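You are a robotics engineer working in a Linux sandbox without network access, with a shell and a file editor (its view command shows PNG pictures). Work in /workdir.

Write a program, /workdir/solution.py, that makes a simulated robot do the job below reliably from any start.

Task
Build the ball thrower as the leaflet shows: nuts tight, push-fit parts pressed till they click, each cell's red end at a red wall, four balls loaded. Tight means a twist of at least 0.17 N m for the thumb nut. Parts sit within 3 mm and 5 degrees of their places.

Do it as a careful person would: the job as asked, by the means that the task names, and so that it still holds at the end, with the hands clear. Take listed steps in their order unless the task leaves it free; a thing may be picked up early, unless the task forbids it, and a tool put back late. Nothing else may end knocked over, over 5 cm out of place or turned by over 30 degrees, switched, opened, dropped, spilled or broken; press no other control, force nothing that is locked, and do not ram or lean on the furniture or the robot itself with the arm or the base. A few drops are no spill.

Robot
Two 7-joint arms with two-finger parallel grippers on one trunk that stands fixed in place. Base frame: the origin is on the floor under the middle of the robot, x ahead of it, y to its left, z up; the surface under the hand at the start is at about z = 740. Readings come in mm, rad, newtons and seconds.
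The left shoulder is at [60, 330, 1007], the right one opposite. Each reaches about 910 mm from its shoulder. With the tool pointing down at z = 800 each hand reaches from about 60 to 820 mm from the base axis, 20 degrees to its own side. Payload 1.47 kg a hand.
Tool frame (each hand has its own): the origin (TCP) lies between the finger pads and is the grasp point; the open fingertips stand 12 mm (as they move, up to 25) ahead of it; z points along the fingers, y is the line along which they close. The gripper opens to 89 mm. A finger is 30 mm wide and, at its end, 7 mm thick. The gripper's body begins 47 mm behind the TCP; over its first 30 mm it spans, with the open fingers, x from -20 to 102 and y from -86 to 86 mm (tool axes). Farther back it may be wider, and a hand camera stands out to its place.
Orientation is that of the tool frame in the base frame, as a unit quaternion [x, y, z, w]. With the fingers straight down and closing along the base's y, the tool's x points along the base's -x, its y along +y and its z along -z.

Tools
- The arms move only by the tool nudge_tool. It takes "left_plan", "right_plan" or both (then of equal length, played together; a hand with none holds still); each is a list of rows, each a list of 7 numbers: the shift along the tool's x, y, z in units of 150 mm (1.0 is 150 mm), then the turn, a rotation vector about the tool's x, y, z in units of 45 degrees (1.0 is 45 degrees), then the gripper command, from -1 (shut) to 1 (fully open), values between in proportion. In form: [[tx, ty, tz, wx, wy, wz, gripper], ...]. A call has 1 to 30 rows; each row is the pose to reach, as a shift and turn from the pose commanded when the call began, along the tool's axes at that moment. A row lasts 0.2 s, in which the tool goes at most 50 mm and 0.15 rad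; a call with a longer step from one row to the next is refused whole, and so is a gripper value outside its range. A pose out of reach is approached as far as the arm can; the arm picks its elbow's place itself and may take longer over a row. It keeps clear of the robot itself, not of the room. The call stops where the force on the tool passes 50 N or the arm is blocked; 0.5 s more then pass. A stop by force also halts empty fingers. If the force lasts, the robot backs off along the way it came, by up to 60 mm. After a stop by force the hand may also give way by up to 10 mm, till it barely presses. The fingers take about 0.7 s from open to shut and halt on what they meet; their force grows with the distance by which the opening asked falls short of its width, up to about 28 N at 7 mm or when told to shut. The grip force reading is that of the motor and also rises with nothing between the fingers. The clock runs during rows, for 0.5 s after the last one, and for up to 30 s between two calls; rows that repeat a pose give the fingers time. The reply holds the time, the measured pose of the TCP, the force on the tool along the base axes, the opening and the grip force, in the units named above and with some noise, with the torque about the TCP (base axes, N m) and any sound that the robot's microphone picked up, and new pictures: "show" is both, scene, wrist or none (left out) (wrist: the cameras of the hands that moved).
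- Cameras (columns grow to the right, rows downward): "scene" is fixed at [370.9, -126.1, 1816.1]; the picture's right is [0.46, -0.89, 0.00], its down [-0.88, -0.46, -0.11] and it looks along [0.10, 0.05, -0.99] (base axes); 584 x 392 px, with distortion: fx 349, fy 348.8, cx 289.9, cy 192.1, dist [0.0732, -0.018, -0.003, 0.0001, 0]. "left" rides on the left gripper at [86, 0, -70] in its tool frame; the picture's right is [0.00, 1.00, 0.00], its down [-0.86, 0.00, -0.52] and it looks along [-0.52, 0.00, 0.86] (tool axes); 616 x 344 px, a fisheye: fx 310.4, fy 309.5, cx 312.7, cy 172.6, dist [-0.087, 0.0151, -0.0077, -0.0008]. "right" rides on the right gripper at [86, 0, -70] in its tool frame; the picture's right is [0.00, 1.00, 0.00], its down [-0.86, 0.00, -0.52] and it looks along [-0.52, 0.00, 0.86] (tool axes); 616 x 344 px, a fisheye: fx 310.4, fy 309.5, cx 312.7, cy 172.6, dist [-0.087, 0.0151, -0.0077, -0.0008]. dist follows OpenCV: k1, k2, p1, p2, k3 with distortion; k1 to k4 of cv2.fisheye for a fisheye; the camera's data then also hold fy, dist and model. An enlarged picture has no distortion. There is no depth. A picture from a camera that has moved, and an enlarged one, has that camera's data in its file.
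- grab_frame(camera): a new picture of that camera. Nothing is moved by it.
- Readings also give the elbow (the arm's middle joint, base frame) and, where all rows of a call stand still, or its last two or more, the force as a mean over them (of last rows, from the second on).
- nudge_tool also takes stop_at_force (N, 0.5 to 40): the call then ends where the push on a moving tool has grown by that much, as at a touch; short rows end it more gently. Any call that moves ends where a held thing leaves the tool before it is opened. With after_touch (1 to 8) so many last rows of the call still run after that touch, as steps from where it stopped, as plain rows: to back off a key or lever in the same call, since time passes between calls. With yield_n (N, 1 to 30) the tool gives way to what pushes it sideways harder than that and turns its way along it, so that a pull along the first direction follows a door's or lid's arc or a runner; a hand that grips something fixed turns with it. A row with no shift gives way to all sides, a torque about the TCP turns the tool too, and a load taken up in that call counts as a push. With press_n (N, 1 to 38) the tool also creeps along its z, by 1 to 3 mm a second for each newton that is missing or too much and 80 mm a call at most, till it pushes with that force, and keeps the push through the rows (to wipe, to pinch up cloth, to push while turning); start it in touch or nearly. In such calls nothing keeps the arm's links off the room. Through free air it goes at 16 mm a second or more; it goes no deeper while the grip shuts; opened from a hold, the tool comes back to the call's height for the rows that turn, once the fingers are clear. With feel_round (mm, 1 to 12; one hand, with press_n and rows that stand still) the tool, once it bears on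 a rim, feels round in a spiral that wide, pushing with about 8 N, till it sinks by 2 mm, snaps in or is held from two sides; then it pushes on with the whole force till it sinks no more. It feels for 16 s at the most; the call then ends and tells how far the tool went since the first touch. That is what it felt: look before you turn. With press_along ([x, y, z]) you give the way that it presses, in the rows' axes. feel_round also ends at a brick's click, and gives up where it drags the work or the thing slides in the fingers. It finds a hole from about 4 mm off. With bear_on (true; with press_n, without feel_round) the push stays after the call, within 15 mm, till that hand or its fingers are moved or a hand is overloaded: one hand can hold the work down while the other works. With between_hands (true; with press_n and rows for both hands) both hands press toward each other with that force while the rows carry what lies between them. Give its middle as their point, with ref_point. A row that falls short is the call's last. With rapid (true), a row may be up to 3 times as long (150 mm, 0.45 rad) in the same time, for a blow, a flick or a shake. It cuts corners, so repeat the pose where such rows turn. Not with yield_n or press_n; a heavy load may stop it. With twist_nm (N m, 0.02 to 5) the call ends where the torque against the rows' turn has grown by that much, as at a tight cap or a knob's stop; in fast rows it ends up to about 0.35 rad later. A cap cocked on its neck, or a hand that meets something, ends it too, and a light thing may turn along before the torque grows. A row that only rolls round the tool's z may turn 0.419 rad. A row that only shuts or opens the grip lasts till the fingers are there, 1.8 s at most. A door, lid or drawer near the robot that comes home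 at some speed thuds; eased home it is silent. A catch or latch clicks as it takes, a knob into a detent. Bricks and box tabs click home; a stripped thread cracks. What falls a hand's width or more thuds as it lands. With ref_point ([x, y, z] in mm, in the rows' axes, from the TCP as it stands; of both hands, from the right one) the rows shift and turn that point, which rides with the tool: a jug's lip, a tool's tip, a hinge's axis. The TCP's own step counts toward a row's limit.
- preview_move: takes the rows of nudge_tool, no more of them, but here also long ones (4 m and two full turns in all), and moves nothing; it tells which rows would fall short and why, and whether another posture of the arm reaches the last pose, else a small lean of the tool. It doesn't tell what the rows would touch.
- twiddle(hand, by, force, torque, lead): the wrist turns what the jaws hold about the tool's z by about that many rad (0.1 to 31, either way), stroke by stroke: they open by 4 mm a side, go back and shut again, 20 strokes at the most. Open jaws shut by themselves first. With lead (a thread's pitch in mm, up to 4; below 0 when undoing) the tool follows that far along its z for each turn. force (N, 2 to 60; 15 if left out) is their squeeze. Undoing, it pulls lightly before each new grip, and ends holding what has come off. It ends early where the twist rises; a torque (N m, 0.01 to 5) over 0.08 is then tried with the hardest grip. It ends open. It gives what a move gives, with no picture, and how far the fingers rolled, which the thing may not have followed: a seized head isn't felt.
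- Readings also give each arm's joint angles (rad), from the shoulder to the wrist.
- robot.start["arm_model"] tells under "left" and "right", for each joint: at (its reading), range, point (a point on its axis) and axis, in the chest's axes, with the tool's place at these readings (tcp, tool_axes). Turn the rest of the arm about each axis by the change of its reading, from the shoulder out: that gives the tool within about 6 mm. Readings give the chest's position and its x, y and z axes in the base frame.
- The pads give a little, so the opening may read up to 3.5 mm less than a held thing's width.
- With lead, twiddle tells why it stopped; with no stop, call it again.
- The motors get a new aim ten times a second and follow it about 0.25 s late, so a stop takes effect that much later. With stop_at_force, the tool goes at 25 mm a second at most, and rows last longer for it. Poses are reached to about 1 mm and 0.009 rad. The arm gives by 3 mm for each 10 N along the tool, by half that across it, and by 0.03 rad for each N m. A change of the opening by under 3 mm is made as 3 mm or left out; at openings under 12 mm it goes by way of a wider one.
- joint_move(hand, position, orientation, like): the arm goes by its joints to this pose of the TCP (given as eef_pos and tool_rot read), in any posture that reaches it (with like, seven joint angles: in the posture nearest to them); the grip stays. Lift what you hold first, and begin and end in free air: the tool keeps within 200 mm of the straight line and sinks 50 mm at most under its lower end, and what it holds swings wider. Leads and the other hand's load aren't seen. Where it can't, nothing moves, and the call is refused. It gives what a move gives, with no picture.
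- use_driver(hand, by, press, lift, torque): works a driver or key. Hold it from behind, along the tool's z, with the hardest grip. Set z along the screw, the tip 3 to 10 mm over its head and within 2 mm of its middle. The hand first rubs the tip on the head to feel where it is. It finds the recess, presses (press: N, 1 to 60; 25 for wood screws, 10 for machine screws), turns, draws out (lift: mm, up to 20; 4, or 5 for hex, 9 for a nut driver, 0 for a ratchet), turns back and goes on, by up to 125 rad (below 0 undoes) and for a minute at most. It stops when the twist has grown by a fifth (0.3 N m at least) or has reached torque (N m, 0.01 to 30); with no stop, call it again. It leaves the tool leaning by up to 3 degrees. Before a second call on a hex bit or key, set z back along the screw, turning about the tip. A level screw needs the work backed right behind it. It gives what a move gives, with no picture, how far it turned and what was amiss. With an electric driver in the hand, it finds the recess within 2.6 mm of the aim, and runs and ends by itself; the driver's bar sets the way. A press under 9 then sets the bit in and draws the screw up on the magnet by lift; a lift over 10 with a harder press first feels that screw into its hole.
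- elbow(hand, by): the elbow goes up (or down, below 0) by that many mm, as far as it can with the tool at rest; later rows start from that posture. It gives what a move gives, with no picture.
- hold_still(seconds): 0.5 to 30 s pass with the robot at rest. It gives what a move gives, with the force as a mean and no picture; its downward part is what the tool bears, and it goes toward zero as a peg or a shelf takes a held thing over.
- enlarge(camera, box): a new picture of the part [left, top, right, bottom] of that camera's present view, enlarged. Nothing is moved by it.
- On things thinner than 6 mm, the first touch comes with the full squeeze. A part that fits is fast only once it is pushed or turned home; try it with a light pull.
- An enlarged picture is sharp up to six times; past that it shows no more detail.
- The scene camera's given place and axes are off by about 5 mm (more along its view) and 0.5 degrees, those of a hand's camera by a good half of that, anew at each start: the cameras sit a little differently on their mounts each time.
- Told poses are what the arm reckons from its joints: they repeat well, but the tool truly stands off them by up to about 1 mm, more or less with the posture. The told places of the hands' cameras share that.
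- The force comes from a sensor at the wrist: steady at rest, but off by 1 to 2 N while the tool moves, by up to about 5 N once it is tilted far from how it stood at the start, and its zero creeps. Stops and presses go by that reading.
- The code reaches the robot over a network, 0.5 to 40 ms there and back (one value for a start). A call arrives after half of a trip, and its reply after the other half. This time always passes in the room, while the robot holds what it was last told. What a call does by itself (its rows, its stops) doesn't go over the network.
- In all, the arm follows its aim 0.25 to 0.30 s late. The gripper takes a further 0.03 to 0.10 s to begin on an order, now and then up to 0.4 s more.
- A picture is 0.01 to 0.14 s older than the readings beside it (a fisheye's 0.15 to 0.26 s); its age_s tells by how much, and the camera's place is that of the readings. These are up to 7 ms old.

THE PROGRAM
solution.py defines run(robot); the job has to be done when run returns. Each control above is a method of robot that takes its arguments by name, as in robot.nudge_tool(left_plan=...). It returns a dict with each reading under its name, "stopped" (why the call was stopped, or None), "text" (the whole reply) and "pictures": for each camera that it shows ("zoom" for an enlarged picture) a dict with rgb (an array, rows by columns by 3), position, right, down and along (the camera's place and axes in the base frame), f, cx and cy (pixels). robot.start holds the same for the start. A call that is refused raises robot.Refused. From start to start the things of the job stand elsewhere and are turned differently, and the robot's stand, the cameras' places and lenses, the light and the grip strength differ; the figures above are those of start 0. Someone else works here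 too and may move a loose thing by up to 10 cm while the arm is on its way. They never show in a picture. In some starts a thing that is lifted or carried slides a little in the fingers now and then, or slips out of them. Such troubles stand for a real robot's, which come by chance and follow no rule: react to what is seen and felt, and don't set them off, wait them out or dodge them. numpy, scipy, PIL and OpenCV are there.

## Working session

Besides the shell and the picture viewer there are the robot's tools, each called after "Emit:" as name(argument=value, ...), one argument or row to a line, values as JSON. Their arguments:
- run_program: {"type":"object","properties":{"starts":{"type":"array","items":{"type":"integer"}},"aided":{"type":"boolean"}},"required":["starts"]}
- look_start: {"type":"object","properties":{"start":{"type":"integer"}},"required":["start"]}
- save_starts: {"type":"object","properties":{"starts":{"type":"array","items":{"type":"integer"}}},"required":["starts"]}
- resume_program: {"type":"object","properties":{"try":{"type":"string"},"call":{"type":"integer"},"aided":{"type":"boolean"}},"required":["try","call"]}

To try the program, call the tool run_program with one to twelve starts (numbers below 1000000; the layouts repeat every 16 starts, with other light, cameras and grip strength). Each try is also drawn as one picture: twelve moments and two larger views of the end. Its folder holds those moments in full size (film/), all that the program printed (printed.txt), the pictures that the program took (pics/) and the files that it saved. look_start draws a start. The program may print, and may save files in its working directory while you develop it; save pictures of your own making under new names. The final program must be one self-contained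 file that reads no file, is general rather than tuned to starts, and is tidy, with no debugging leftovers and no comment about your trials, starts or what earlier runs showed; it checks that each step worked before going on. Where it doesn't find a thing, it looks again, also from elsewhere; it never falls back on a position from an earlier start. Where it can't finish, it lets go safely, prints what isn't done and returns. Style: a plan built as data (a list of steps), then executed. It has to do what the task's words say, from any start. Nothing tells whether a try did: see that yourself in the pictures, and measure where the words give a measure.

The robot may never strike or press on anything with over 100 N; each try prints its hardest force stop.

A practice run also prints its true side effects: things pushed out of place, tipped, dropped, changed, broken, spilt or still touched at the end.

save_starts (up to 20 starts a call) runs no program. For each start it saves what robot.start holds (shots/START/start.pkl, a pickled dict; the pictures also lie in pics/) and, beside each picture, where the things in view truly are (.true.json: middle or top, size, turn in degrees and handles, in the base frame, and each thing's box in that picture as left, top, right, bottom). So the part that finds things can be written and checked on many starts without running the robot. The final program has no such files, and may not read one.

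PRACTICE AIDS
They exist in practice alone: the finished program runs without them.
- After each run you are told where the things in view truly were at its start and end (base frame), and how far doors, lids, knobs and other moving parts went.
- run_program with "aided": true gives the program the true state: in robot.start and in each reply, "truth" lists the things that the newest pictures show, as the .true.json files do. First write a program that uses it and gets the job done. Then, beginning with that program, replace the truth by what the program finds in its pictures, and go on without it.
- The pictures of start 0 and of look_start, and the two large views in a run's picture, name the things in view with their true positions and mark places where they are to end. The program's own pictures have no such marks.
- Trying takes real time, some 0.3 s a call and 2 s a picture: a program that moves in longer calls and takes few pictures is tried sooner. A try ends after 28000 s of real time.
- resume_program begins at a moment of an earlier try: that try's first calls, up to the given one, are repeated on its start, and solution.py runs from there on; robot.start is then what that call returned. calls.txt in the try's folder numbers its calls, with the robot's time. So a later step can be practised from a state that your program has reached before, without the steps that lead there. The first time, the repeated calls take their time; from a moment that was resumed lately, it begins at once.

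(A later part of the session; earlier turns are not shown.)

```bash
cd /workdir && cat src/00_head.py src/10_geometry.py src/20_shape.py src/25_parts.py src/27_kinds.py
```

```text
"""Builds the ball thrower as its leaflet shows."""
import functools
import itertools
from dataclasses import dataclass, field

import cv2
import numpy as np
from scipy.spatial.transform import Rotation


# ---------------------------------------------------------------- geometry

X, Y, Z = np.eye(3)


def unit(v):
    return v / (np.linalg.norm(v, axis=-1, keepdims=True) + 1e-12)


def turn(axis, degrees):
    return Rotation.from_rotvec(np.asarray(axis, float) * np.radians(degrees)).as_matrix()


def angle_between(a, b):
    return float(np.degrees(np.arccos(np.clip(unit(a) @ unit(b), -1, 1))))


def wrap(degrees, period=360.0):
    return (degrees + period / 2) % period - period / 2


class Pose:
    """A frame: its origin p (mm) and its axes, the columns of R."""

    def __init__(self, p=(0, 0, 0), R=np.eye(3)):
        self.p, self.R = np.array(p, float), np.array(R, float)

    def __mul__(self, other):
        return Pose(self(other.p), self.R @ other.R)

    def __call__(self, points):
        return np.asarray(points, float) @ self.R.T + self.p

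    def inverse(self):
        return Pose(-self.R.T @ self.p, self.R.T)

    def shifted(self, by):
        return Pose(self.p + by, self.R)

    def changed(self, six, about):
        """Shifted by six[:3] and turned by six[3:] (rad) about a point, in the outer axes."""
        R = cv2.Rodrigues(np.asarray(six[3:], float))[0]
        return Pose(R @ (self.p - about) + about + six[:3], R @ self.R)

    def blend(self, other, share):
        spin = Rotation.from_matrix(self.R.T @ other.R).as_rotvec()
        return Pose(self.p + share * (other.p - self.p), self.R @ Rotation.from_rotvec(share * spin).as_matrix())

    def gap(self, other):
        """The distance (mm) and the angle (degrees) to another frame."""
        cosine = (np.trace(self.R.T @ other.R) - 1) / 2
        return float(np.linalg.norm(self.p - other.p)), float(np.degrees(np.arccos(np.clip(cosine, -1, 1))))

    @property
    def heading(self):
        return float(np.degrees(np.arctan2(self.R[1, 0], self.R[0, 0])))


# ---------------------------------------------------------------- shapes

class Shape:
    """A part as boxes and turned bodies: its edges, its coloured skin and the room that it fills."""

    def __init__(self, step=2.0):
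        self.step = step
        self.edges, self.skin, self.cones, self.boxes, self.tubes, self.balls = [], [], [], [], [], []

    def count(self, length, least=1):
        return max(least, int(length / self.step + 0.4137))

    def line(self, a, b):
        a, b = np.array(a, float), np.array(b, float)
        n = self.count(np.linalg.norm(b - a))
        points = a + np.outer((np.arange(n) + 0.5) / n, b - a)
        self.edges.append(np.hstack([points, np.tile(unit(b - a), (n, 1))]))
        return self

    def rectangle(self, x0, x1, y0, y1, z):
        corners = [(x0, y0, z), (x1, y0, z), (x1, y1, z), (x0, y1, z)]
        for a, b in zip(corners, corners[1:] + corners[:1]):
            self.line(a, b)
        return self

    def spokes(self, radius):
        n = self.count(2 * np.pi * radius, 12)
        a = (np.arange(n) + 0.5) * 2 * np.pi / n
        return np.stack([np.cos(a), np.sin(a), 0 * a], 1)

    def circle(self, radius, z, at=(0, 0)):
        out = self.spokes(radius)
        self.edges.append(np.hstack([out * radius + [*at, z], np.cross(Z, out)]))
        return self

    def cover(self, points, normals, colour):
        self.skin.append((points, np.broadcast_to(normals, points.shape), colour))

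    def box(self, x0, x1, y0, y1, z0, z1, colour, edges="tsb"):
        """edges: which of the top, side and bottom edges can be seen."""
        low, high = np.array([x0, y0, z0], float), np.array([x1, y1, z1], float)
        if "t" in edges:
            self.rectangle(x0, x1, y0, y1, z1)
        if "b" in edges:
            self.rectangle(x0, x1, y0, y1, z0)
        if "s" in edges:
            for x, y in itertools.product((x0, x1), (y0, y1)):
                self.line((x, y, z0), (x, y, z1))
        ticks = []
        for a, b in zip(low, high):
            n = self.count(b - a)
            ticks.append(a + (b - a) * (np.arange(n) + 0.5) / n)
        for axis, (sign, level) in itertools.product(range(3), ((-1, low), (1, high))):
            face = [[level[i]] if i == axis else ticks[i] for i in range(3)]
            self.cover(np.stack(np.meshgrid(*face), -1).reshape(-1, 3), sign * np.eye(3)[axis], colour)
        self.boxes.append((low, high))
        return self

    def pocket(self, x0, x1, y0, y1, z0, z1, wall, colour):
        """Four walls round a hollow."""
        self.box(x0, x0 + wall, y0, y1, z0, z1, colour, "").box(x1 - wall, x1, y0, y1, z0, z1, colour, "")
        self.box(x0, x1, y0, y0 + wall, z0, z1, colour, "").box(x0, x1, y1 - wall, y1, z0, z1, colour, "")
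        for x, y in itertools.product((x0, x1), (y0, y1)):
            self.line((x, y, z0), (x, y, z1))
        return self.rectangle(x0, x1, y0, y1, z0).rectangle(x0, x1, y0, y1, z1)

    def lathe(self, outline, colour, at=(0, 0), bore=0.0, rims=None, clear=False):
        """A turned body. outline: (radius, z) from the bottom up; rims: which of its corners show as edges."""
        outline, centre = np.array(outline, float), np.array([*at, 0.0])
        for i in range(len(outline)) if rims is None else rims:
            self.circle(*outline[i], at)
        path = np.vstack([(bore, outline[0, 1]), outline, (bore, outline[-1, 1])])
        for a, b in zip(path, path[1:]):
            n = self.count(np.linalg.norm(b - a))
            nr, nz = unit(np.array([b[1] - a[1], a[0] - b[0]]))
            for radius, z in a + np.outer((np.arange(n) + 0.5) / n, b - a):
                out = self.spokes(radius)
                self.cover(centre + out * radius + z * Z, out * nr + nz * Z, colour)
                if b[1] - a[1] > 1.6:
                    self.cones.append((*at, z, radius, (b[0] - a[0]) / (b[1] - a[1])))
        for a, b in zip(outline, outline[1:]):
            cuts = np.linspace(a, b, int(abs(b[0] - a[0]) / 1.5) + 2)
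            for (r0, z0), (r1, z1) in zip(cuts, cuts[1:]):
                self.tubes.append((*at, z0, z1, min(r0, r1), bore, clear))
        return self

    def sphere(self, radius, colour):
        a = np.linspace(0.1, np.pi - 0.1, 13)
        self.lathe(np.stack([radius * np.sin(a), -radius * np.cos(a)], 1), colour, rims=())
        self.cones = []
        self.balls.append(radius)
        return self

    def done(self):
        self.edges = np.vstack(self.edges) if self.edges else np.zeros((0, 6))
        self.cones = np.array(self.cones).reshape(-1, 5)
        self.points = np.vstack([s[0] for s in self.skin])
        self.normals = np.vstack([s[1] for s in self.skin])
        self.colours = np.concatenate([np.full(len(s[0]), s[2]) for s in self.skin])
        self.boxes, self.tubes = np.array(self.boxes).reshape(-1, 2, 3), np.array(self.tubes).reshape(-1, 7)
        self.low, self.high = self.points.min(0), self.points.max(0)
        self.middle, self.radius = (self.low + self.high) / 2, np.linalg.norm(self.high - self.low) / 2
        return self

    def distance(self, points):
        """How far each of the points (in the shape's frame) is from the solid; below 0 inside it."""
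        q = points[:, None]
        x, y, z0, z1, radius, bore, _ = self.tubes.T
        r = np.hypot(q[..., 0] - x, q[..., 1] - y)
        off_tubes = np.stack([np.maximum(r - radius, np.where(bore > 0, bore - r, -radius)),
                              np.maximum(z0 - q[..., 2], q[..., 2] - z1)], -1)
        off_boxes = np.maximum(self.boxes[:, 0] - q, q - self.boxes[:, 1])
        return np.hstack([np.linalg.norm(np.maximum(off, 0), axis=-1) + np.minimum(off.max(-1), 0)
                          for off in (off_tubes, off_boxes)]).min(1)

    def hides(self, points, eye, play=0.15):
        """Which of the points (in the shape's frame) it hides from the eye."""
        q, way = points[:, None], (eye - points)[:, None] + 1e-9
        a, b = (self.boxes[:, 0] + play - q) / way, (self.boxes[:, 1] - play - q) / way
        gone = (np.maximum(np.minimum(a, b).max(-1), 0) < np.minimum(np.maximum(a, b).min(-1), 1)).any(1)
        x, y, z0, z1, radius, bore, clear = self.tubes.T
        a, b = (z0 + play / 3 - q[..., 2]) / way[..., 2], (z1 - play / 3 - q[..., 2]) / way[..., 2]
        first, last = np.maximum(np.minimum(a, b), 0), np.minimum(np.maximum(a, b), 1)
        dx, dy, wx, wy = q[..., 0] - x, q[..., 1] - y, way[..., 0], way[..., 1]
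        closest = np.clip(-(dx * wx + dy * wy) / (wx * wx + wy * wy), first, last)
        least, r0, r1 = (np.hypot(dx + t * wx, dy + t * wy) for t in (closest, first, last))
        return gone | ((first < last) & (least < radius - play) & (np.maximum(r0, r1) > bore + play) & (clear == 0)).any(1)

    def outline(self, eye):
        """Points and tangents of the edges and of the round bodies' contours, and which of them exist."""
        found, real = [self.edges], [np.ones(len(self.edges), bool)]
        x, y, z, radius, slope = self.cones.T
        cosine = (radius + slope * (eye[2] - z)) / (np.hypot(eye[0] - x, eye[1] - y) + 1e-6)
        for side in (-1, 1):
            a = np.arctan2(eye[1] - y, eye[0] - x) + side * np.arccos(np.clip(cosine, -1, 1))
            out = np.stack([np.cos(a), np.sin(a), 0 * a], 1)
            found.append(np.hstack([self.cones[:, :3] + out * radius[:, None], unit(out * slope[:, None] + Z)]))
            real.append(abs(cosine) < 0.98)
        for radius in self.balls:
            far, way = np.linalg.norm(eye), unit(eye)
            across = unit(np.cross(way, [0.6, 0.8, 0.0]))
            out = self.spokes(radius) @ np.array([across, np.cross(way, across), way])
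            ring = way * radius ** 2 / far + out * radius * np.sqrt(1 - (radius / far) ** 2)
            found.append(np.hstack([ring, np.cross(way, out)]))
            real.append(np.ones(len(out), bool))
        found = np.vstack(found)
        return found[:, :3], found[:, 3:], np.concatenate(real)


# ---------------------------------------------------------------- the kit's shapes (mm)
# Each has its origin under its middle. The base's x runs along the clamp plate, its y to the back.

ANY, WOOD, GREY, DARK, WHITE, RED, ORANGE, YELLOW, LIME, TEAL, BLUE, MAT = range(12)
DECK = 18.0


def base_shape():
    s = Shape(2.5).box(-119.3, 119.3, -84.5, 84.5, 3, DECK, WOOD, "t")
    for side in (-1, 1):
        cup = (side * 47.5, -50)
        s.lathe([(16, DECK), (16, 29.2)], GREY, cup, bore=12.6).circle(13.7, 29.2, cup).circle(12.6, DECK, cup)
        s.lathe([(2.9, DECK), (2.9, 63.9), (2, 65.1)], ANY, (side * 96, -50), rims=(2,))
    s.pocket(-18.45, 18.45, -12.45, 24.45, DECK, 26.55, 3.2, GREY).rectangle(-15.25, 15.25, -9.25, 21.25, DECK)
    s.pocket(-14.25, 14.25, 52.5, 70.55, DECK, 51.5, 2.5, GREY).rectangle(-12.7, 12.7, 54, 69, 51.5)
    s.box(57.3, 98.7, 48.2, 54.2, DECK, 23.85, DARK).box(54.85, 101.15, 21.8, 27.8, DECK, 23.85, DARK)
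    for y in (16, 56):
        s.box(-114, -42, y - 12, y + 12, DECK, 19.55, DARK, "tb")
        s.box(-114.1, -111.2, y - 9, y + 9, 19.55, 36.8, DARK, "ts").box(-44.7, -41.9, y - 9, y + 9, 19.55, 36.8, RED, "ts")
        for x, (a, b) in itertools.product((-102, -54), ((-12, -9.6), (9.6, 12))):
            s.box(x - 3, x + 3, y + a, y + b, 19.55, 30.8, DARK, "ts")
    return s.done()


def motor_shape():
    s = Shape(1.5).lathe([(12.1, 0), (12.1, 4.8)], DARK).lathe([(12.1, 4.8), (12.1, 30.3), (11.3, 31)], ANY, rims=(1, 2))
    s.lathe([(5.5, 31), (5.5, 49.6), (4.2, 50.8)], YELLOW, rims=(0, 1))
    return s.lathe([(4, 50.8), (4, 65.8), (2.8, 67)], YELLOW, rims=(1, 2)).done()


def spacer_shape():
    return Shape(1.2).lathe([(7.5, 0), (7.5, 31.2)], DARK, bore=3.3).circle(4.55, 31.2).circle(4.55, 0).done()


def plate_shape():
    s = Shape(2.5).box(-109, 109, -21, 21, 0.3, 4.7, WHITE)
    for side, z in itertools.product((-1, 1), (0.3, 4.7)):
        s.circle(6.8, z, (side * 47.5, 0)).circle(3.8, z, (side * 96, 0))
    return s.done()


def nut_shape():
    s = Shape(1.2).lathe([(7.5, 0), (7.5, 4.7)], ANY, bore=3.2, rims=(0,))
    return s.lathe([(12.5, 4.7), (12.5, 14.75)], RED, bore=3.2).circle(3.3, 14.75).done()


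def wheel_shape():
    s = Shape(2).lathe([(25.8, 0), (28, 2.7), (28, 18.9), (25.8, 21.6)], DARK, bore=20.8, rims=(1, 2, 3))
    s.lathe([(20.8, 0), (20.8, 21.6)], YELLOW, bore=4.2)
    return s.circle(19.35, 21.6).circle(8, 21.8).circle(5.45, 21.8).done()


def cell_shape():
    """Its z runs along it, from its middle to the red end."""
    s = Shape(1.5).lathe([(9.15, -32.1), (9.15, 21)], TEAL).lathe([(9.15, 21), (9.15, 31.55)], RED, rims=(1,))
    return s.circle(5.05, -32.3).done()


def board_shape():
    s = Shape(1.5).box(-23, 23, -15, 15, 8.2, 9.6, RED)
    s.box(-19.1, 19.1, 11.8, 14.5, 0, 8.2, DARK, "sb").box(-21.55, 21.55, -14.5, -11.8, 0, 8.2, DARK, "sb")
    s.box(-22, -8, -14, 14, 9.6, 21.6, DARK).box(3.55, 16.45, -6.45, 6.45, 9.6, 17.6, ANY)
    return s.lathe([(3, 17.6), (3, 29.4), (2, 30.4)], ANY, (10, 0), rims=(1, 2)).done()


def knob_shape():
    return Shape(1.2).lathe([(9.55, 0), (9.55, 15.9), (8.4, 17)], WHITE).done()


def servo_shape():
    s = Shape(1.2).box(-11.5, 11.5, -6, 6, 0, 22, BLUE)
    s.box(-16, -11.5, -6, 6, 16, 17.8, BLUE).box(11.5, 16, -6, 6, 16, 17.8, BLUE)
    s.lathe([(5.8, 22), (5.8, 26.2)], BLUE, (-5.5, 0)).lathe([(3.5, 26.2), (3.5, 30.7)], WHITE, (-5.5, 0))
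    return s.box(-2.5, 18.5, -2.5, 2.5, 29.2, 30.6, WHITE, "t").done()


def feeder_shape():
    s = Shape(2.5).box(-15, 15, -15, 15, 0, 36.5, ORANGE, "sb").box(-25, 25, -28, 24.8, 36.5, 39, ORANGE)
    s.box(-25, -21.6, -18, 24.8, 39, 83.4, ORANGE, "ts").box(21.6, 25, -18, 24.8, 39, 83.4, ORANGE, "ts")
    s.box(-21.6, 21.6, 21.8, 24.8, 39, 50.2, ORANGE, "t").box(-21.6, 21.6, 21.8, 24.8, 64, 83.4, ORANGE, "tb")
    s.lathe([(26.95, 83.4), (26.95, 89.4)], ORANGE, bore=21.3, rims=(0,))
    return s.lathe([(26.95, 89.4), (26.95, 99.4)], ORANGE, bore=23.9, rims=(1,)).circle(25.4, 99.4).circle(23.9, 89.4).done()


def tube_shape():
    s = Shape(2.5).lathe([(23.55, 0), (23.55, 99.5)], ANY, bore=21.3, rims=(0,), clear=True)
    return s.lathe([(24.4, 99.5), (28.95, 119.5)], BLUE, bore=21.3).circle(21.1, 99.5).circle(26.65, 119.5).done()


def ball_shape():
    """Its origin is its middle."""
    return Shape(2).sphere(20, LIME).done()


def finger_reach(opening):
    """How far the fingertips stand ahead of the TCP at that opening."""
    return np.sqrt(55 ** 2 - (opening / 2 - 8.9) ** 2) - 30


@functools.lru_cache(maxsize=None)
def hand_shape(opening, whole=True):
    """The gripper in the tool frame: its fingers, and if whole also the links, the body and the camera."""
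    s, tip, half = Shape(3 if whole else 1.2), finger_reach(opening), opening / 2
    knee = 86 - 0.36 * (89 - opening)
    for side in (-1, 1):
        def piece(width, y0, y1, z0, z1):
            s.box(-width, width, *sorted((side * y0, side * y1)), z0, z1, DARK, "")

        piece(15.6, half + 0.1, half + 6.5, tip - 37, tip - 0.6)
        piece(8, half + 6.5, half + 13.5, tip - 37, tip - 8)
        piece(13, half + 3, half + 18, tip - 60, tip - 37)
        if whole:
            piece(10, half + 18, half + 27, tip - 70, tip - 47)
            piece(10, half + 27, half + 37, tip - 75, tip - 55)
            piece(8, 40, knee, tip - 90, tip - 62)
        s.line((-15, side * half, tip - 33), (-15, side * half, tip - 3))
        s.line((-13, side * half, tip - 0.6), (13, side * half, tip - 0.6))
        for y in (1.85, 6.6):
            s.line((16.45, side * (half + y), tip - 35), (16.45, side * (half + y), tip - 4))
        s.line((15.3, side * (half + 2), tip - 0.45), (15.3, side * (half + 6.4), tip - 0.45))
    if whole:
        s.step = 6
        s.box(-21, 31, -51, 51, -80, -45, WHITE, "").box(-55, 38, -51, 51, -160, -78, WHITE, "")
        s.box(73, 111, -16, 16, -100, -61, DARK, "").box(38, 80, -7, 7, -125, -88, DARK, "")
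    return s.done()


@dataclass(eq=False)
class Kind:
    """A kind of part. The pads close along its y, width apart, on the point grip; their tips pass it by one of depths."""
    name: str
    shape: Shape
    colour: int
    width: float = 0
    grip: tuple = (0, 0, 0)
    depths: tuple = (0,)
    period: float = 0     # the turn about its z after which it looks the same; 0 if it is round


BASE = Kind("base", base_shape(), WOOD, period=360)
MOTOR = Kind("motor", motor_shape(), YELLOW, 24, (0, 0, 22), (8, 5, 2))
SPACER = Kind("spacer", spacer_shape(), DARK, 15, (0, 0, 22), (10, 5))
PLATE = Kind("clamp plate", plate_shape(), WHITE, 42, (0, 0, 2.5), (7, 4), 180)
NUT = Kind("thumb nut", nut_shape(), RED, 25, (0, 0, 9.7), (6, 3, 1))
WHEEL = Kind("flywheel", wheel_shape(), YELLOW, 56, (0, 0, 10.8), (7.5, 4, 1))
CELL = Kind("cell", cell_shape(), TEAL, 18.3, (0, 0, 0), (6, 3, 1))
BOARD = Kind("control board", board_shape(), RED, 30, (0, 0, 9), (2,), 360)
KNOB = Kind("knob", knob_shape(), WHITE, 19.1, (0, 0, 11), (6, 3))
SERVO = Kind("servo", servo_shape(), BLUE, 12, (-2, 0, 21), (3.5, 1), 360)
FEEDER = Kind("feeder", feeder_shape(), ORANGE, 54, (0, 0, 91), (10, 6), 360)
TUBE = Kind("tube", tube_shape(), BLUE, 58, (0, 0, 117.5), (14, 10))
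BALL = Kind("ball", ball_shape(), LIME, 40, (0, 0, 0), (8, 5))
```

```bash
cd /workdir && cat src/30_view.py src/32_fit.py src/40_arm.py
```

```text
# ---------------------------------------------------------------- pictures

class View:
    """One picture and its camera; told is where the robot says that the camera was, mount corrects that."""

    def __init__(self, picture, mount=Pose()):
        self.rgb = np.ascontiguousarray(picture["rgb"])
        axes = np.stack([picture[k] for k in ("right", "down", "along")], 1)
        self.told = Pose(picture["position"], Rotation.from_matrix(axes).as_matrix())
        self.camera = self.told * mount
        self.focal = np.array([picture["f"], picture.get("fy", picture["f"])], float)
        self.centre = np.array([picture["cx"], picture["cy"]], float)
        self.model, self.dist = picture.get("model"), picture.get("dist")
        self.size = np.array(self.rgb.shape[1::-1])
        self.smooth = {}

    def project(self, points, camera=None):
        camera = camera or self.camera
        q = (points - camera.p) @ camera.R
        if self.model == "fisheye":
            r = np.hypot(q[..., 0], q[..., 1]) + 1e-9
            t = np.arctan2(r, q[..., 2])
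            bent = t * np.polyval([*self.dist[::-1], 1], np.minimum(t, 1.15) ** 2)
            flat = q[..., :2] * (np.where(t < 1.15, bent, 50) / r)[..., None]
        else:
            flat = q[..., :2] / np.maximum(q[..., 2:], 1e-3)
            if self.model:
                flat = flat * np.polyval([self.dist[1], self.dist[0], 1], np.minimum((flat ** 2).sum(-1), 1.5))[..., None]
        return flat * self.focal + self.centre

    def within(self, pixels, margin=3):
        return ((pixels > margin) & (pixels < self.size - 1 - margin)).all(-1)

    def scale(self, point):
        """Pixels for a millimetre at that point."""
        return self.focal[0] / np.linalg.norm(point - self.camera.p)

    def blurred(self, sigma):
        sigma = max(0.7, round(sigma * 2) / 2)
        if sigma not in self.smooth:
            self.smooth[sigma] = cv2.GaussianBlur(self.rgb.astype(np.float32), (0, 0), sigma)
        return self.smooth[sigma]

    def steps(self, pixels, normals, reach, sigma):
        """Offsets along the normals (px), and how sharply the colour changes there."""
        pitch = max(0.5, sigma / 2)
        offsets = np.arange(-np.ceil(reach / pitch) - 2, np.ceil(reach / pitch) + 3) * pitch
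        profile = 0
        for aside in (-1.5 * sigma, 0, 1.5 * sigma):
            at = (pixels + aside * normals[:, ::-1] * [1, -1])[:, None] + offsets[:, None] * normals[:, None]
            profile = profile + cv2.remap(self.blurred(sigma), at.astype(np.float32), None, cv2.INTER_LINEAR,
                                          borderMode=cv2.BORDER_REPLICATE)
        change = (profile[:, 2:] - profile[:, :-2]) / (profile.mean(1, keepdims=True) + 75)
        return offsets[1:-1], np.linalg.norm(change, axis=-1) * max(sigma, 1) / (2 * pitch)


def hidden(points, eye, things):
    """Which points the things, pairs of a shape and its pose, hide from the eye."""
    gone = np.zeros(len(points), bool)
    for shape, pose in things:
        back = pose.inverse()
        gone[~gone] = shape.hides(back(points[~gone]), back(eye))
    return gone


def edge_points(view, shape, pose, others, most=700):
    """The shape's edge points that the view can see (in the shape's frame), with their tangents."""
    points, tangents, seen = shape.outline(pose.inverse()(view.camera.p))
    index = np.flatnonzero(seen & view.within(view.project(pose(points)), 6))
    index = index[::len(index) // (2 * most) + 1]
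    index = index[~hidden(pose(points[index]), view.camera.p, [(shape, pose), *others])]
    return points[index], tangents[index]


def edges_across(view, pixels, normals, scale, reach, keep):
    """The sharpest edges within reach along each normal: their offsets (mm) and how plain they are (0 to 1)."""
    offsets, sharp = view.steps(pixels, normals, reach * scale, float(np.clip(0.2 * scale, 0.7, 2.0)))
    a, b, c = sharp[:, :-2], sharp[:, 1:-1], sharp[:, 2:]
    height = np.where((b >= a) & (b > c), b, 0)
    place = offsets[1:-1] + np.clip(0.5 * (a - c) / (a - 2 * b + c - 1e-9), -0.5, 0.5) * (offsets[1] - offsets[0])
    best = np.argsort(-height, 1)[:, :keep]
    height = np.take_along_axis(height, best, 1)
    plain = 0.7 * np.clip((height - 0.012) / 0.03, 0, 1) + 0.3 * np.clip((height - 0.04) / 0.1, 0, 1)
    return np.take_along_axis(place, best, 1) / scale, plain


def best_state(slopes, places, plain, state, reach):
    """Searches for the state (in units of the spread) that lays the most model edges on picture edges."""
    chance = np.random.default_rng(0)
    grid = np.arange(-reach - 1, reach + 1.01, 0.08)
    rows, tried = np.arange(len(slopes)), state[None]
    for blur, stride, children in ((0.9, 0.5 * reach, 1500), (0.8, 0.8, 40), (0.6, 0.6, 40), (0.45, 0.4, 40),
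                                   (0.3, 0.25, 40), (0.25, 0.15, 40)):
        table = (plain[..., None] * np.exp(-0.5 * ((grid - places[..., None]) / blur) ** 2)).max(1)
        table[:, [0, -1]] = 0
        shape = np.linalg.cholesky(np.linalg.inv(np.eye(6) + 2 * slopes.T @ slopes / (len(slopes) * stride ** 2)))
        steps = chance.standard_normal((children, len(tried), 6)) @ shape.T
        tried = np.vstack([tried, (tried + steps).reshape(-1, 6)])
        index = np.clip(((tried - state) @ slopes.T - grid[0]) / 0.08 + 0.5, 0, len(grid) - 1).astype(int)
        merit = table[rows, index].mean(1) - 0.006 * (tried ** 2).sum(1)
        tried = tried[np.argsort(-merit)[:16]]
    return tried[0]


def fit(view, shape, guess, spread, others=(), reach=4.0, axes=np.eye(3), start=None):
    """Fits a shape's edges to a picture. spread: the guess's likely error along (mm) and about (degrees) the axes.

    Returns the pose and the share of the edges that the picture bears out.
    """
    spread = np.r_[spread[:3], np.radians(spread[3:])]
    both, about = np.kron(np.eye(2), axes), guess(shape.middle)
    state, weights = np.zeros(6), np.zeros(1)
    if start is not None:
        state = both.T @ np.r_[start(shape.middle) - about, Rotation.from_matrix(start.R @ guess.R.T).as_rotvec()] / spread

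    def posed(state):
        return guess.changed(both @ (state * spread), about)

    for wide in (reach, 0, 0) if reach < 2.5 else (reach, 1.5, 0, 0):
        pose = posed(state)
        points, tangents = edge_points(view, shape, pose, others, 250 if wide else 700)
        if len(points) < 12:
            return pose, 0.0
        pixels, scale = view.project(pose(points)), view.scale(pose(points).mean(0))
        normals = unit(view.project(pose(points + 0.1 * tangents)) - pixels)[:, ::-1] * [1, -1]
        slopes = np.stack([((view.project(posed(state + nudge)(points)) - pixels) * normals).sum(1)
                           for nudge in 0.01 * np.eye(6)], 1) / (0.01 * scale)
        places, plain = edges_across(view, pixels, normals, scale, wide + 1, 6 if wide else 3)
        if wide:
            state = best_state(slopes, places, plain, state, wide)
            continue
        first, blur = state, max(0.17, 0.6 / scale)
        for _ in range(5):
            misses = places - (slopes @ (state - first))[:, None]
            merit = plain / (1 + (misses / blur) ** 2) ** 2
            weights, misses = merit.max(1), misses[np.arange(len(misses)), merit.argmax(1)]
            trust = weights / (0.25 * blur) ** 2 * min(1.0, 40 / (weights.sum() + 1e-9))
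            state = state + np.linalg.solve(slopes.T @ (slopes * trust[:, None]) + np.eye(6),
                                            slopes.T @ (trust * misses) - state)
    return posed(state), float(weights.mean())


# ---------------------------------------------------------------- the arms

FULL_OPENING = 88.8
CAMERA = Pose((86, 0, -70), turn(Y, -31.13) @ turn(Z, 90))


class Trouble(Exception):
    """A step did not go as planned."""


def down(yaw=0.0, pitch=0.0):
    """The tool pointing down: at yaw 0 its camera is on the robot's side; a pitch below 0 leans the fingers away."""
    return turn(Z, yaw) @ np.diag([-1.0, 1.0, -1.0]) @ turn(Y, pitch)


def lean_and_yaw(R):
    """Splits a tool's orientation into its lean from straight down (a rotation vector) and its yaw."""
    lean = unit(np.cross(-Z, R[:, 2])) * np.radians(angle_between(-Z, R[:, 2]))
    upright = Rotation.from_rotvec(-lean).as_matrix() @ R
    return lean, float(np.degrees(np.arctan2(-upright[1, 0], -upright[0, 0])))


class Arm:
    """One arm with its gripper and camera. aim is the pose that it was last told to keep."""

    def __init__(self, robot, side, readings):
        self.robot, self.side, self.readings = robot, side, readings
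        self.sign = 1 if side == "left" else -1
        self.model = {key: np.array(value) for key, value in readings["arm_model"][side].items()}
        self.chest = Pose(readings["chest position"], np.transpose(readings["chest axes"]))
        self.shoulder = self.chest(self.model["point"][0])
        self.aim, self.opening = self.pose, min(self.width, FULL_OPENING)
        self.mount, self.lens = Pose(), View(readings["pictures"][side])
        self.heard = ""

    @property
    def pose(self):
        return Pose(self.readings[self.side + "_eef_pos"],
                    Rotation.from_quat(self.readings[self.side + "_tool_rot"]).as_matrix())

    @property
    def width(self):
        return self.readings[self.side + "_grip_width"]

    @property
    def force(self):
        return np.array(self.readings[self.side + "_wrist_force"])

    def call(self, name, **arguments):
        reply = getattr(self.robot, name)(**arguments)
        self.readings.update(reply)
        self.heard += reply["text"]
        return reply

    def posture(self, tool):
        """At that pose of the tool: the distance from shoulder to wrist, the wrist's bend and its wind (0 to 360)."""
        along = tool.R[:, 2]
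        heel = forearm = tool.p - 247 * along - self.shoulder
        for _ in range(3):
            out = unit(forearm - along * (forearm @ along))
            wrist = heel - 76 * out
            stretch = np.linalg.norm(wrist)
            dip = np.arccos(min(1, (351.2 ** 2 + stretch ** 2 - 297.6 ** 2) / (2 * 351.2 * stretch))) + 0.22
            forearm = np.cos(dip) * wrist + np.sin(dip) * stretch * unit(wrist * wrist[2] - Z * stretch ** 2)
        wind = np.degrees(np.arctan2(out @ tool.R[:, 1], -out @ tool.R[:, 0]))
        return stretch, angle_between(forearm, along), (-self.sign * wind) % 360

    def strain(self, tool):
        """How awkward that pose is for the arm; infinite if it is out of reach."""
        stretch, bend, wind = self.posture(tool)
        if not (230 < stretch < 636 and 14 < bend < 165 and 8 < wind < 345):
            return np.inf
        return stretch / 300 + max(0, stretch - 620) / 10 + max(0, 25 - bend) / 10 + max(0, 35 - wind) / 8 + abs(wind - 70) / 150

    def upright_angles(self, tool):
        """The joint angles that reach that pose with the elbow straight above the line from shoulder to wrist."""
        way, goal = tool.p - self.shoulder, self.chest.inverse() * tool
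        angles = np.array([-self.sign * np.arctan2(way[1], way[0]), 0.3, 0, 1.7, 0, 1.2,
                           np.radians(self.posture(tool)[2]) - np.pi])
        for _ in range(25):
            link, points, axes = Pose(), [], []
            for point, axis, angle in zip(self.model["point"], self.model["axis"], angles - self.model["at"]):
                points.append(link(point))
                axes.append(link.R @ axis)
                link = link * Pose().changed(np.r_[0, 0, 0, axis * angle], point)
            tcp = link * Pose(self.model["tcp"], self.model["tool_axes"].T)
            miss = np.r_[(goal.p - tcp.p) / 300, Rotation.from_matrix(goal.R @ tcp.R.T).as_rotvec()]
            slopes = np.hstack([np.cross(axes, tcp.p - points) / 300, axes]).T * [1, 1, 0, 1, 1, 1, 1]
            angles += np.clip(slopes.T @ np.linalg.solve(slopes @ slopes.T + 0.003 * np.eye(6), miss), -0.3, 0.3)
        return angles

    def swing(self, goal):
        """Goes by the joints, which also sets the elbow upright again."""
        self.call("joint_move", hand=self.side, position=goal.p.tolist(), like=self.upright_angles(goal).tolist(),
                  orientation=Rotation.from_matrix(goal.R).as_quat().tolist())
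        self.aim = self.pose

    def play(self, poses, **options):
        """One call of nudge_tool through these poses."""
        back, grip = self.aim.inverse(), float(np.clip(2 * self.opening / FULL_OPENING - 1, -1, 1))
        rows = [[*(back(pose.p) / 150), *(Rotation.from_matrix(back.R @ pose.R).as_rotvec() * 4 / np.pi), grip]
                for pose in poses]
        reply = self.call("nudge_tool", **{self.side + "_plan": np.array(rows).tolist()}, **options)
        off, askew = poses[-1].gap(self.pose)
        if reply["stopped"] or "press_n" in options or off > 6 or askew > 3:
            self.aim = self.pose
        else:
            self.aim = poses[-1].blend(self.pose, 0.4)
        return reply

    def move(self, *corners, pace=45.0, rest=0, **options):
        """Straight lines through the corners, pace mm a row; rest: rows to stand still at the end."""
        poses = [self.aim]
        for corner in corners:
            last = poses[-1]
            far, angle = last.gap(corner)
            count = max(1, int(np.ceil(max(far / pace, angle / 8))))
            poses += [last.blend(corner, (k + 1) / count) for k in range(count)]
        poses = poses[1:] + poses[-1:] * rest
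        while poses:
            count = next((k for k, pose in enumerate(poses[:30]) if self.aim.gap(pose)[1] > 165), 30)
            reply = self.play(poses[:count], **options)
            poses = [] if reply["stopped"] else poses[count:]
        return reply

    def go(self, *corners, **options):
        """A move through free air, which has to arrive."""
        reply = self.move(*corners, **options)
        off, askew = corners[-1].gap(self.pose)
        if reply["stopped"] or off > 6 or askew > 3:
            raise Trouble(f"the {self.side} hand did not arrive ({reply['stopped'] or 'out of reach'})")

    def sweep(self, start, goal):
        """Corners from one pose to another that turn the wrist the way round that stays within its range."""
        (lean0, yaw0), (lean1, yaw1) = lean_and_yaw(start.R), lean_and_yaw(goal.R)
        wound = np.degrees(self.readings[self.side + "_joint angles"][6]) + 180
        change = self.sign * (self.posture(goal)[2] - wound)
        change += wrap(yaw1 - yaw0 - change)
        count = int(abs(change) / 60) + 1
        return [Pose(start.p + share * (goal.p - start.p),
                     Rotation.from_rotvec(lean0 + share * (lean1 - lean0)).as_matrix() @ down(yaw0 + share * change))
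                for share in np.arange(1, count + 1) / count]

    def roll_room(self):
        """How far (rad) the wrist can still roll backward and forward."""
        wound = -self.sign * self.readings[self.side + "_joint angles"][6]
        return -2.8 - wound, 2.8 - wound

    def roll(self, angle, sink=0.0, pace=0.41, **options):
        """Rolls the tool about its z (rad) while it sinks along it."""
        count = int(abs(angle) / pace) + 1
        shares = np.arange(1, count + 1) / count
        return self.play([self.aim * Pose(share * sink * Z, turn(Z, np.degrees(share * angle))) for share in shares],
                         **options)

    def grip(self, opening):
        self.opening = opening
        aim = self.aim
        self.play([aim])
        self.aim = aim

    @property
    def fingers(self):
        return hand_shape(round(self.width), False), self.pose

    def calibrate(self, view):
        """Finds the open fingers in a picture, which tells where the camera truly sits. True if they were found."""
        view.camera = view.told
        tool = view.told * CAMERA.inverse()
        seen, support = fit(view, hand_shape(FULL_OPENING, False), tool, (3, 3, 3, 0.3, 0.3, 0.3), reach=9, axes=tool.R)
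        if support > 0.4:
            self.mount = Pose((tool.p - seen.p) @ view.told.R)
        view.camera = view.told * self.mount
        return support > 0.4

    def look(self):
        return View(self.call("grab_frame", camera=self.side)["pictures"][self.side], self.mount)

    def look_at(self, points):
        """An enlarged picture that holds these points."""
        pixels = self.lens.project(points, self.pose * CAMERA * self.mount)
        pixels = np.clip(pixels, 0, self.lens.size)
        size = np.clip(np.ptp(pixels, axis=0), 90, 300)
        low = np.clip((pixels.min(0) + pixels.max(0) - size) / 2, 0, self.lens.size - size)
        reply = self.call("enlarge", camera=self.side, box=[int(edge) for edge in (*low, *(low + size))])
        return View(reply["pictures"]["zoom"], self.mount)
```

```bash
cd /workdir && cat src/50_bench.py src/60_work.py dev/x_common.py dev/x3.py dev/mkresume.py dev/sh.py
```

```text
# ---------------------------------------------------------------- what is on the bench

@dataclass(eq=False)
class Thing:
    kind: Kind
    pose: Pose
    fitted: bool = False     # whether it is in its place on the base

    @property
    def solid(self):
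        return self.kind.shape, self.pose

    @property
    def middle(self):
        return self.pose(self.kind.shape.middle)

    @property
    def corners(self):
        return self.pose(list(itertools.product(*zip(self.kind.shape.low, self.kind.shape.high))))


def clearance(points, solids, enough=8.0):
    """The least distance from the points to the solids."""
    least = enough
    for shape, pose in solids:
        local = pose.inverse()(points)
        near = local[((local > shape.low - least) & (local < shape.high + least)).all(1)]
        if len(near):
            least = min(least, shape.distance(near).min())
    return least


def spun(pose, degrees):
    return pose * Pose(R=turn(Z, degrees))


# ---------------------------------------------------------------- the work

@dataclass
class Grasp:
    """hold: the tool's pose in the part's frame; the spins turn a round part's frame where it lies and where it goes."""
    cost: float
    arm: Arm = None
    hold: Pose = None
    pick_spin: float = 0
    place_spin: float = 0


class Builder:
    def __init__(self, robot):
        readings = dict(robot.start)
        self.arms = [Arm(robot, side, readings) for side in ("left", "right")]
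        self.things, self.base, self.level = [], None, 740.0

    def solids(self, *but):
        return [thing.solid for thing in self.things if thing not in but]

    # ---- moving about

    def park(self, arm):
        goal = Pose(arm.shoulder + [300, -30 if arm.sign > 0 else 0, 0], down(45 * arm.sign))
        if arm.aim.gap(goal)[0] > 10:
            if arm.aim.p[2] < 950:
                arm.move(arm.aim.shifted((950 - arm.aim.p[2]) * Z))
            arm.swing(goal)

    def travel(self, arm, goal, load=None, alone=True, rest=2):
        """Up, across and down to the goal. load: a held part's shape and its pose in the tool's frame."""
        if alone:
            self.park(self.arms[arm.sign > 0])
        start, body = arm.aim, hand_shape(round(arm.opening)).points[::5]
        if load:
            body = np.vstack([body, load[1](load[0].points[::7])])
        way = [start, *arm.sweep(start, goal)]
        way = [a.blend(b, share) for a, b in zip(way, way[1:]) for share in np.linspace(0, 1, 8)]
        height = min(start.p[2], goal.p[2])
        for thing in self.things:
            low, high = thing.corners.min(0), thing.corners.max(0)
            for pose in way:
                points = pose(body)
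                over = ((points[:, :2] > low[:2] - 30) & (points[:, :2] < high[:2] + 30)).all(1)
                if over.any():
                    height = max(height, high[2] + 20 + pose.p[2] - points[over, 2].min())
        first, last = (pose.shifted(Z * max(0, height - pose.p[2])) for pose in (start, goal))
        rise = [first, first] if first.p[2] > start.p[2] + 1 else []
        fall = [last, goal] if last.p[2] > goal.p[2] + 1 else []
        arm.go(*rise, *arm.sweep(first, last), *fall, rest=rest)

    # ---- choosing a grasp

    def crowding(self, tool, openings, solids):
        """How tight the room is for the hand on its way down to that pose; infinite if it would touch something."""
        points = np.vstack([tool(hand_shape(round(opening)).points) for opening in openings])
        room = min(points[:, 2].min() - self.level + 3, 8)
        points = points[points[:, 2] < self.level + 250]
        room = clearance(np.vstack([points, points[::3] + 20 * Z, points[::3] + 45 * Z]), solids, room)
        return np.inf if room < 0.6 else 3 / room - 3 / 8

    def best_spin(self, arm, kind, pose, hold, rise, openings, solids, budget):
        """The cheapest way for the arm to hold a part at that pose: its cost, and the spin of the part's frame."""
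        ranked = []
        for spin in np.arange(0, 360, kind.period or 15):
            tool = spun(pose, spin) * hold
            lean = angle_between(tool.R[:, 2], -Z)
            if lean < 56 and abs(tool.R[2, 1]) < 0.2:
                strain = max(arm.strain(tool), arm.strain(tool.shifted(rise * Z)))
                ranked.append((strain + lean / 15 + 5 * abs(tool.R[2, 1]), spin, tool))
        best = (budget, None)
        for cost, spin, tool in sorted(ranked, key=lambda option: option[0]):
            if cost < best[0]:
                best = min(best, (cost + self.crowding(tool, openings, solids), spin), key=lambda option: option[0])
        return best if best[1] is not None else (np.inf, 0)

    def choose_grasp(self, part, seat, entry, arms):
        kind, best = part.kind, Grasp(np.inf)
        options = []
        for flip, pitch in itertools.product((0, 180) if kind.period == 360 else (0,), range(-180, 180, 10)):
            R = down(flip, pitch)
            lean = angle_between(seat.R @ R[:, 2], -Z)
            for (rank, depth), aside in itertools.product(enumerate(kind.depths), (0, -5, 5)):
                hold = Pose(kind.grip + R @ [aside, 0, depth - finger_reach(kind.width)], R)
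                options.append((0.8 * rank + abs(aside) / 8, lean, hold))
        solids = self.solids(part)
        for cost, lean, hold in sorted(options, key=lambda option: option[0] + option[1] / 7.5):
            for arm in arms:
                if lean > 56 or cost + lean / 15 > best.cost:
                    continue
                place, place_spin = self.best_spin(arm, kind, seat, hold, entry + 15, (kind.width, kind.width + 7),
                                                   solids, best.cost - cost)
                if place < np.inf:
                    pick, pick_spin = self.best_spin(arm, kind, part.pose, hold, 70, (kind.width, kind.width + 14),
                                                     solids, best.cost - cost - place)
                    if pick < np.inf:
                        best = Grasp(cost + place + pick, arm, hold, pick_spin, place_spin)
        return best


import pickle, time
_log=open('log.txt','w')
def print(*a): _log.write(' '.join(str(x) for x in a)+'\n'); _log.flush()
def swivel(arm):
    t=arm.pose; w=t.p-247*t.R[:,2]-arm.shoulder; e=np.array(arm.readings[arm.side+'_elbow'])-arm.shoulder
    u=unit(w); up=unit(Z-u*u[2]); side=np.cross(up,u)*arm.sign
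    return np.degrees(np.arctan2(e@side,e@up))
def posture(arm): return f"{arm.side} sw {swivel(arm):.1f} el {np.array(arm.readings[arm.side+'_elbow'])} q {np.array(arm.readings[arm.side+'_joint angles'])}"
np.set_printoptions(precision=2, suppress=True, linewidth=200)
LAY=[(BASE,0,0,0,0),(PLATE,170,35,10,90),(MOTOR,-170,5,0,0),(MOTOR,-230,5,0,0),(SPACER,-170,-60,0,0),(SPACER,-225,-60,0,0),(NUT,-290,-55,0,0),(NUT,-350,-55,0,0),
(WHEEL,245,155,0,0),(WHEEL,335,155,0,0),(CELL,330,0,9.2,0),(CELL,330,-55,9.2,0),(BOARD,255,15,0,0),(KNOB,255,77,0,0),(SERVO,245,-55,0,0),(FEEDER,-175,85,0,0),(TUBE,-85,165,0,0)]+[(BALL,x,y,20,0) for x in(-250,-320) for y in (85,155)]
def lay_out(b,O):
    b.things=[Thing(k,O*Pose((x,y,z),turn(Z,a)@(turn(Y,90) if k is CELL else np.eye(3)))) for k,x,y,z,a in LAY]; b.base=b.things[0]; b.level=O.p[2]
def rel(a,b):
    return np.r_[b.inverse()(a.p),np.degrees(Rotation.from_matrix(b.R.T@a.R).as_rotvec())]
_call=Arm.call
def _logged(self,name,**a):
    r=_call(self,name,**a)
    if name not in('grab_frame','enlarge'):
        extra={k:v for k,v in a.items() if not k.endswith('_plan') and k not in('press_along','like','position','orientation')}
        lines=[l for l in r['text'].split('\n') if not l.startswith(('left_','right_','time_s','chest')) and 'joints allow' not in l]
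        if extra or r['stopped'] or VERBOSE or any('ound' in l for l in lines): print(f"   [{r['time_s']:.1f}] {name} {extra} pos {self.pose.p} F {self.force} M {np.array(r[self.side+'_moment'])} w {self.width} g {r[self.side+'_grasp_force']} |",' / '.join(lines).replace('the force on the tool changed by as much as was asked; the commanded pose now lies on the row\'s line, as far along as the tool got','touch')[:400])
    return r
Arm.call=_logged
VERBOSE=False
def overlay(name,v,things,occ=()):
    im=(255*(v.rgb/255.)**0.65).astype(np.uint8).copy()
    for (sh,po),col in zip(things,[(0,255,255),(255,0,255),(255,255,0)]*9):
        P,T=edge_points(v,sh,po,[t for t in things if t[1] is not po]+list(occ),3000)
        for q in v.project(po(P)): cv2.circle(im,tuple((q*16).astype(int)),13,col,-1,cv2.LINE_AA,4)
    cv2.imwrite(name+'.png',im[::-1,::-1,::-1]); v.smooth={}
    pickle.dump(dict(view={k:(x if not isinstance(x,Pose) else (x.p,x.R)) for k,x in v.__dict__.items()},poses=[(p.p,p.R) for _,p in things],occ=[(p.p,p.R) for _,p in occ]),open(name+'.pk','wb'))
import base64
CALLS=[0]
_logged2=Arm.call
def _counted(self,name,**a):
    CALLS[0]+=1; return _logged2(self,name,**a)
Arm.call=_counted
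KN={k.name:k for k in list(globals().values()) if isinstance(k,Kind)}
def dump_state(b,step):
    pp=lambda p:(p.p,p.R)
    S=dict(calls=CALLS[0],step=step,level=b.level,things=[(t.kind.name,pp(t.pose),t.fitted) for t in b.things],
           arms=[(pp(a.mount),pp(a.aim),a.opening) for a in b.arms])
    pickle.dump(S,open(f'state{step:02d}.pk','wb')); print(f'=== step {step} after call {CALLS[0]} t={b.arms[0].readings["time_s"]}',*[posture(a) for a in b.arms])
def load_state(robot,blob):
    S,start=pickle.loads(base64.b64decode(blob)); start['pictures']={k:{**v,'rgb':np.zeros((344,616,3),np.uint8)} for k,v in start['pictures'].items()}
    robot.start={**start,**{k:v for k,v in robot.start.items() if k!='pictures'}}
    b=Builder(robot); b.level=S['level']; b.things=[Thing(KN[n],Pose(*p),f) for n,p,f in S['things']]; b.base=b.things[0]; CALLS[0]=S['calls']
    for a,(m,aim,o) in zip(b.arms,S['arms']): a.mount,a.aim,a.opening=Pose(*m),Pose(*aim),o
    return b,S['step']
BLOB=None
P=lambda x,y,z,R=np.eye(3):Pose((x,y,z),R)
SEATS=[(MOTOR,P(47.5,-50,18),12,0),(MOTOR,P(-47.5,-50,18),12,0),(SPACER,P(96,-50,18),47,0),(SPACER,P(-96,-50,18),47,0),(PLATE,P(0,-50,49),36,0),(NUT,P(96,-50,54),11,0),(NUT,P(-96,-50,54),11,0),
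(WHEEL,P(-47.5,-50,68),17,25),(WHEEL,P(47.5,-50,68),17,25),(CELL,P(-78,16,28.7,turn(Y,90)),17,25),(CELL,P(-78,56,28.7,turn(Y,90)),17,25),(BOARD,P(78,38,18),6,25),(KNOB,P(88,38,36.5),12,20),(SERVO,P(0,61.5,35.5),16,20),(FEEDER,P(0,6,18),9,25),(TUBE,P(0,6,107.4),10,20)]+[(BALL,P(0,6,242),0,0)]*4
def pad(t,m): 
    c=t.corners; return c+m*unit(c-c.mean(0))
def upright_to(pose,seat,kind):
    if kind.period: return min((spun(seat,a) for a in range(0,360,kind.period)),key=lambda s:s.gap(pose)[1])
    rel=seat.R.T@pose.R
    return spun(seat,np.degrees(np.arctan2(rel[1,0]-rel[0,1],rel[0,0]+rel[1,1])))
def screw(b,arm,part,tag):
    global VERBOSE
    axis=arm.pose
    for n in range(10):
        arm.grip(NUT.width+9); arm.roll(arm.roll_room()[0]); arm.play([arm.aim]*2)
        v=arm.look_at(pad(part,15)); occ=[arm.fingers]+b.solids(part)
        pose,q=fit(v,NUT.shape,part.pose,(1,1,2,.5,.5,.5),occ); part.pose=pose
        inhand=arm.pose.inverse()(pose(NUT.grip))
        print('  stroke',n,'nut in base',b.base.pose.inverse()(pose.p),round(q,2),'in hand',inhand,'tcp z',arm.pose.p[2])
        if n in(0,3): overlay(tag+f'n{n}',v,[part.solid],occ)
        arm.aim=arm.pose
        arm.move(Pose(np.r_[pose.p[:2],pose(NUT.grip)[2]+finger_reach(25)-5],down(lean_and_yaw(arm.pose.R)[1])))
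        arm.grip(0); a=arm.roll_room()[1]; VERBOSE=True
        r=arm.roll(a,sink=a/6.28*1.0+(0.5 if n==0 else 0),twist_nm=0.25); print('   left',arm.roll_room()); 
        if r['stopped']:
            arm.play([arm.aim]*3); 
            for _ in range(3):
                if arm.roll_room()[1]>0.2: arm.roll(0.1,pace=0.03); 
            VERBOSE=False; break
        VERBOSE=False
def one(b,k):
    global VERBOSE
    kind,seat,entry,press=SEATS[k]; tag=f's{k:02d}'
    part=next(t for t in b.things if t.kind is kind and not t.fitted)
    g=b.choose_grasp(part,b.base.pose*seat,entry,b.arms); arm=g.arm
    part.pose=spun(part.pose,g.pick_spin); tool=part.pose*g.hold
    print(kind.name,arm.side,'cost',g.cost,'lean',angle_between(tool.R[:,2],-Z))
    arm.opening=min(kind.width+14,FULL_OPENING)
    rise=part.corners[:,2].max()+15-tool(hand_shape(round(arm.opening)).points)[:,2].min()
    if abs(arm.readings[arm.side+'_joint angles'][2])>0.45: arm.move(arm.aim.shifted(60*Z)); arm.swing(arm.aim)
    b.travel(arm,tool.shifted(rise*Z))
    v=arm.look_at(pad(part,12)); occ=[arm.fingers]+b.solids(part)
    pose,q=fit(v,kind.shape,part.pose,(3,3,0.5,0.2,0.2,2),occ); print(' lying',rel(pose,part.pose),round(q,2)); part.pose=pose
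    overlay(tag+'a',v,[part.solid],occ)
    tool=part.pose*g.hold; arm.aim=arm.pose
    arm.move(tool,pace=5,stop_at_force=6); print('  at grasp',rel(arm.pose,tool))
    arm.grip(0); held=arm.pose.inverse()*part.pose; held.p[1]=0 
    print(' width',arm.width,'F',arm.force,'held',held.p,'t',arm.readings['time_s'])
    S=spun(b.base.pose*seat,g.place_spin); b.things.remove(part)
    b.travel(arm,S.shifted((entry+9)*Z)*held.inverse(),load=(kind.shape,held)); 
    def measure(name):
        nonlocal held
        part.pose=arm.pose*held
        v=arm.look_at(np.vstack([pad(part,15),S.p+[[45,45,0],[-45,-45,0],[45,-45,0],[-45,45,0]]])); occ=[arm.fingers]+b.solids(b.base)
        base,qb=fit(v,BASE.shape,b.base.pose,(2,2,1.0,.2,.2,.5),occ+[part.solid])
        pose,q=fit(v,kind.shape,part.pose,(1.5,.5,.6,.5,1.2,.5),occ+[(BASE.shape,base)],axes=arm.pose.R)
        T=upright_to(pose,base*seat,kind)
        print(' ',name,'base',rel(base,b.base.pose),round(qb,2),'held moved',rel(pose,arm.pose*Pose(held.p,held.R)),round(q,2),'| part-seat',base.R.T@(pose.p-T.p),rel(pose,T)[3:],'w',arm.width)
        overlay(tag+name,v,[(BASE.shape,base),(kind.shape,pose)],occ)
        held=arm.pose.inverse()*pose
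        return T
    T=measure('b'); goal=T*held.inverse(); off=lambda:np.r_[b.base.pose.R.T@(arm.pose.p-goal.p),rel(arm.pose,goal)[3:]]
    arm.aim=arm.pose; arm.go(goal.shifted((entry+6)*Z),goal.shifted((entry+3)*Z),pace=3); print('  above: off',off())
    if kind is not BALL:
        arm.aim=arm.pose
        arm.move(goal.shifted((entry+1.5)*Z),goal.shifted(-2*Z),pace=3,stop_at_force=4)
        print('  after touch: off',off())
        along=list(arm.aim.R.T@-Z)
        if not press and off()[2]>(7 if kind is NUT else 3):
            arm.play([arm.aim]*8,press_n=10,press_along=along,feel_round=2); print('  after feel: off',off())
        if press:
            for f in (6,11,16,21,26,31):
                arm.heard=''
                arm.play([arm.aim]*6,press_n=f,press_along=list(arm.aim.R.T@-Z)); print('  after press: off',off())
                if 'click' in arm.heard: break
            arm.play([arm.aim]*5,press_n=1,press_along=list(arm.aim.R.T@-Z)); print('  relaxed: off',off())
        measure('c')
        if kind is NUT:
            part.pose=arm.pose*held; screw(b,arm,part,tag)
    arm.grip(kind.width+8); here=arm.aim
    print('  opened: off',off()); arm.move(here.shifted(35*Z),pace=15,rest=2)
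    part.pose=T; part.fitted=True
    if kind is not BALL:
        b.things.append(part)
        v=arm.look_at(np.vstack([pad(part,15),S.p+[[45,45,0],[-45,-45,0],[45,-45,0],[-45,45,0]]])); occ=[arm.fingers]+b.solids(b.base,part)
        base,qb=fit(v,BASE.shape,b.base.pose,(2,2,1.0,.2,.2,.5),occ+[part.solid]); T=upright_to(T,base*seat,kind)
        pose,q=fit(v,kind.shape,T,(.5,.5,3,1,1,1),occ+[(BASE.shape,base)],reach=6)
        print('  final base',rel(base,b.base.pose),round(qb,2),'part-seat',base.R.T@(pose.p-T.p),rel(pose,T)[3:],round(q,2))
        overlay(tag+'d',v,[(BASE.shape,base),(kind.shape,pose)],occ)
        part.pose=b.base.pose*base.inverse()*pose
        if qb>0.35:
            new=Pose(np.r_[base.p[:2],b.base.pose.p[2]],turn(Z,base.heading)); mv=new*b.base.pose.inverse()
            for t in b.things:
                if t.fitted or t is b.base: t.pose=mv*t.pose
    else:
        overlay(tag+'d',arm.look(),[])
def run(robot):
    if BLOB: b,first=load_state(robot,BLOB)
    else:
        b=Builder(robot); lay_out(b,Pose((513.66,-47.26,748),turn(Z,-88.33))); first=0
        for a in b.arms: print(a.calibrate(a.lens),a.mount.p)
    for a in b.arms: b.park(a)
    for k in range(first,LAST):
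        dump_state(b,k); t=time.time(); one(b,k); print('  real',round(time.time()-t))
    dump_state(b,LAST)
LAST=20
import sys,pickle,base64,glob
run,step=sys.argv[1],int(sys.argv[2])
S=pickle.load(open(f'/workdir/runs/{run}/state{step:02d}.pk','rb')); st=pickle.load(open('/workdir/shots/0/start.pkl','rb'))
st=dict(arm_model=st['arm_model'],pictures={k:{a:b for a,b in v.items() if a!='rgb'} for k,v in st['pictures'].items()},**{'chest position':st['chest position']})
open('/workdir/dev/x_blob.py','w').write('BLOB=%r\n'%base64.b64encode(pickle.dumps((S,st))))
print('resume',run,'call',S['calls'])
import sys,numpy as np
from PIL import Image,ImageDraw
cols=int(sys.argv[1]); size=int(sys.argv[2]); ims=[]
for f in sys.argv[3:]:
    im=Image.open(f).convert('RGB'); im.thumbnail((size,size)); c=Image.new('RGB',(size,im.size[1])); c.paste(im); ImageDraw.Draw(c).text((4,4),f[-22:],fill=(255,255,0)); ims.append(np.array(c))
h=max(i.shape[0] for i in ims); ims=[np.pad(i,((0,h-i.shape[0]),(0,0),(0,0))) for i in ims]; ims+=[np.zeros_like(ims[0])]*(-len(ims)%cols)
Image.fromarray(np.vstack([np.hstack(ims[i:i+cols]) for i in range(0,len(ims),cols)])).save('/tmp/o.png')
```

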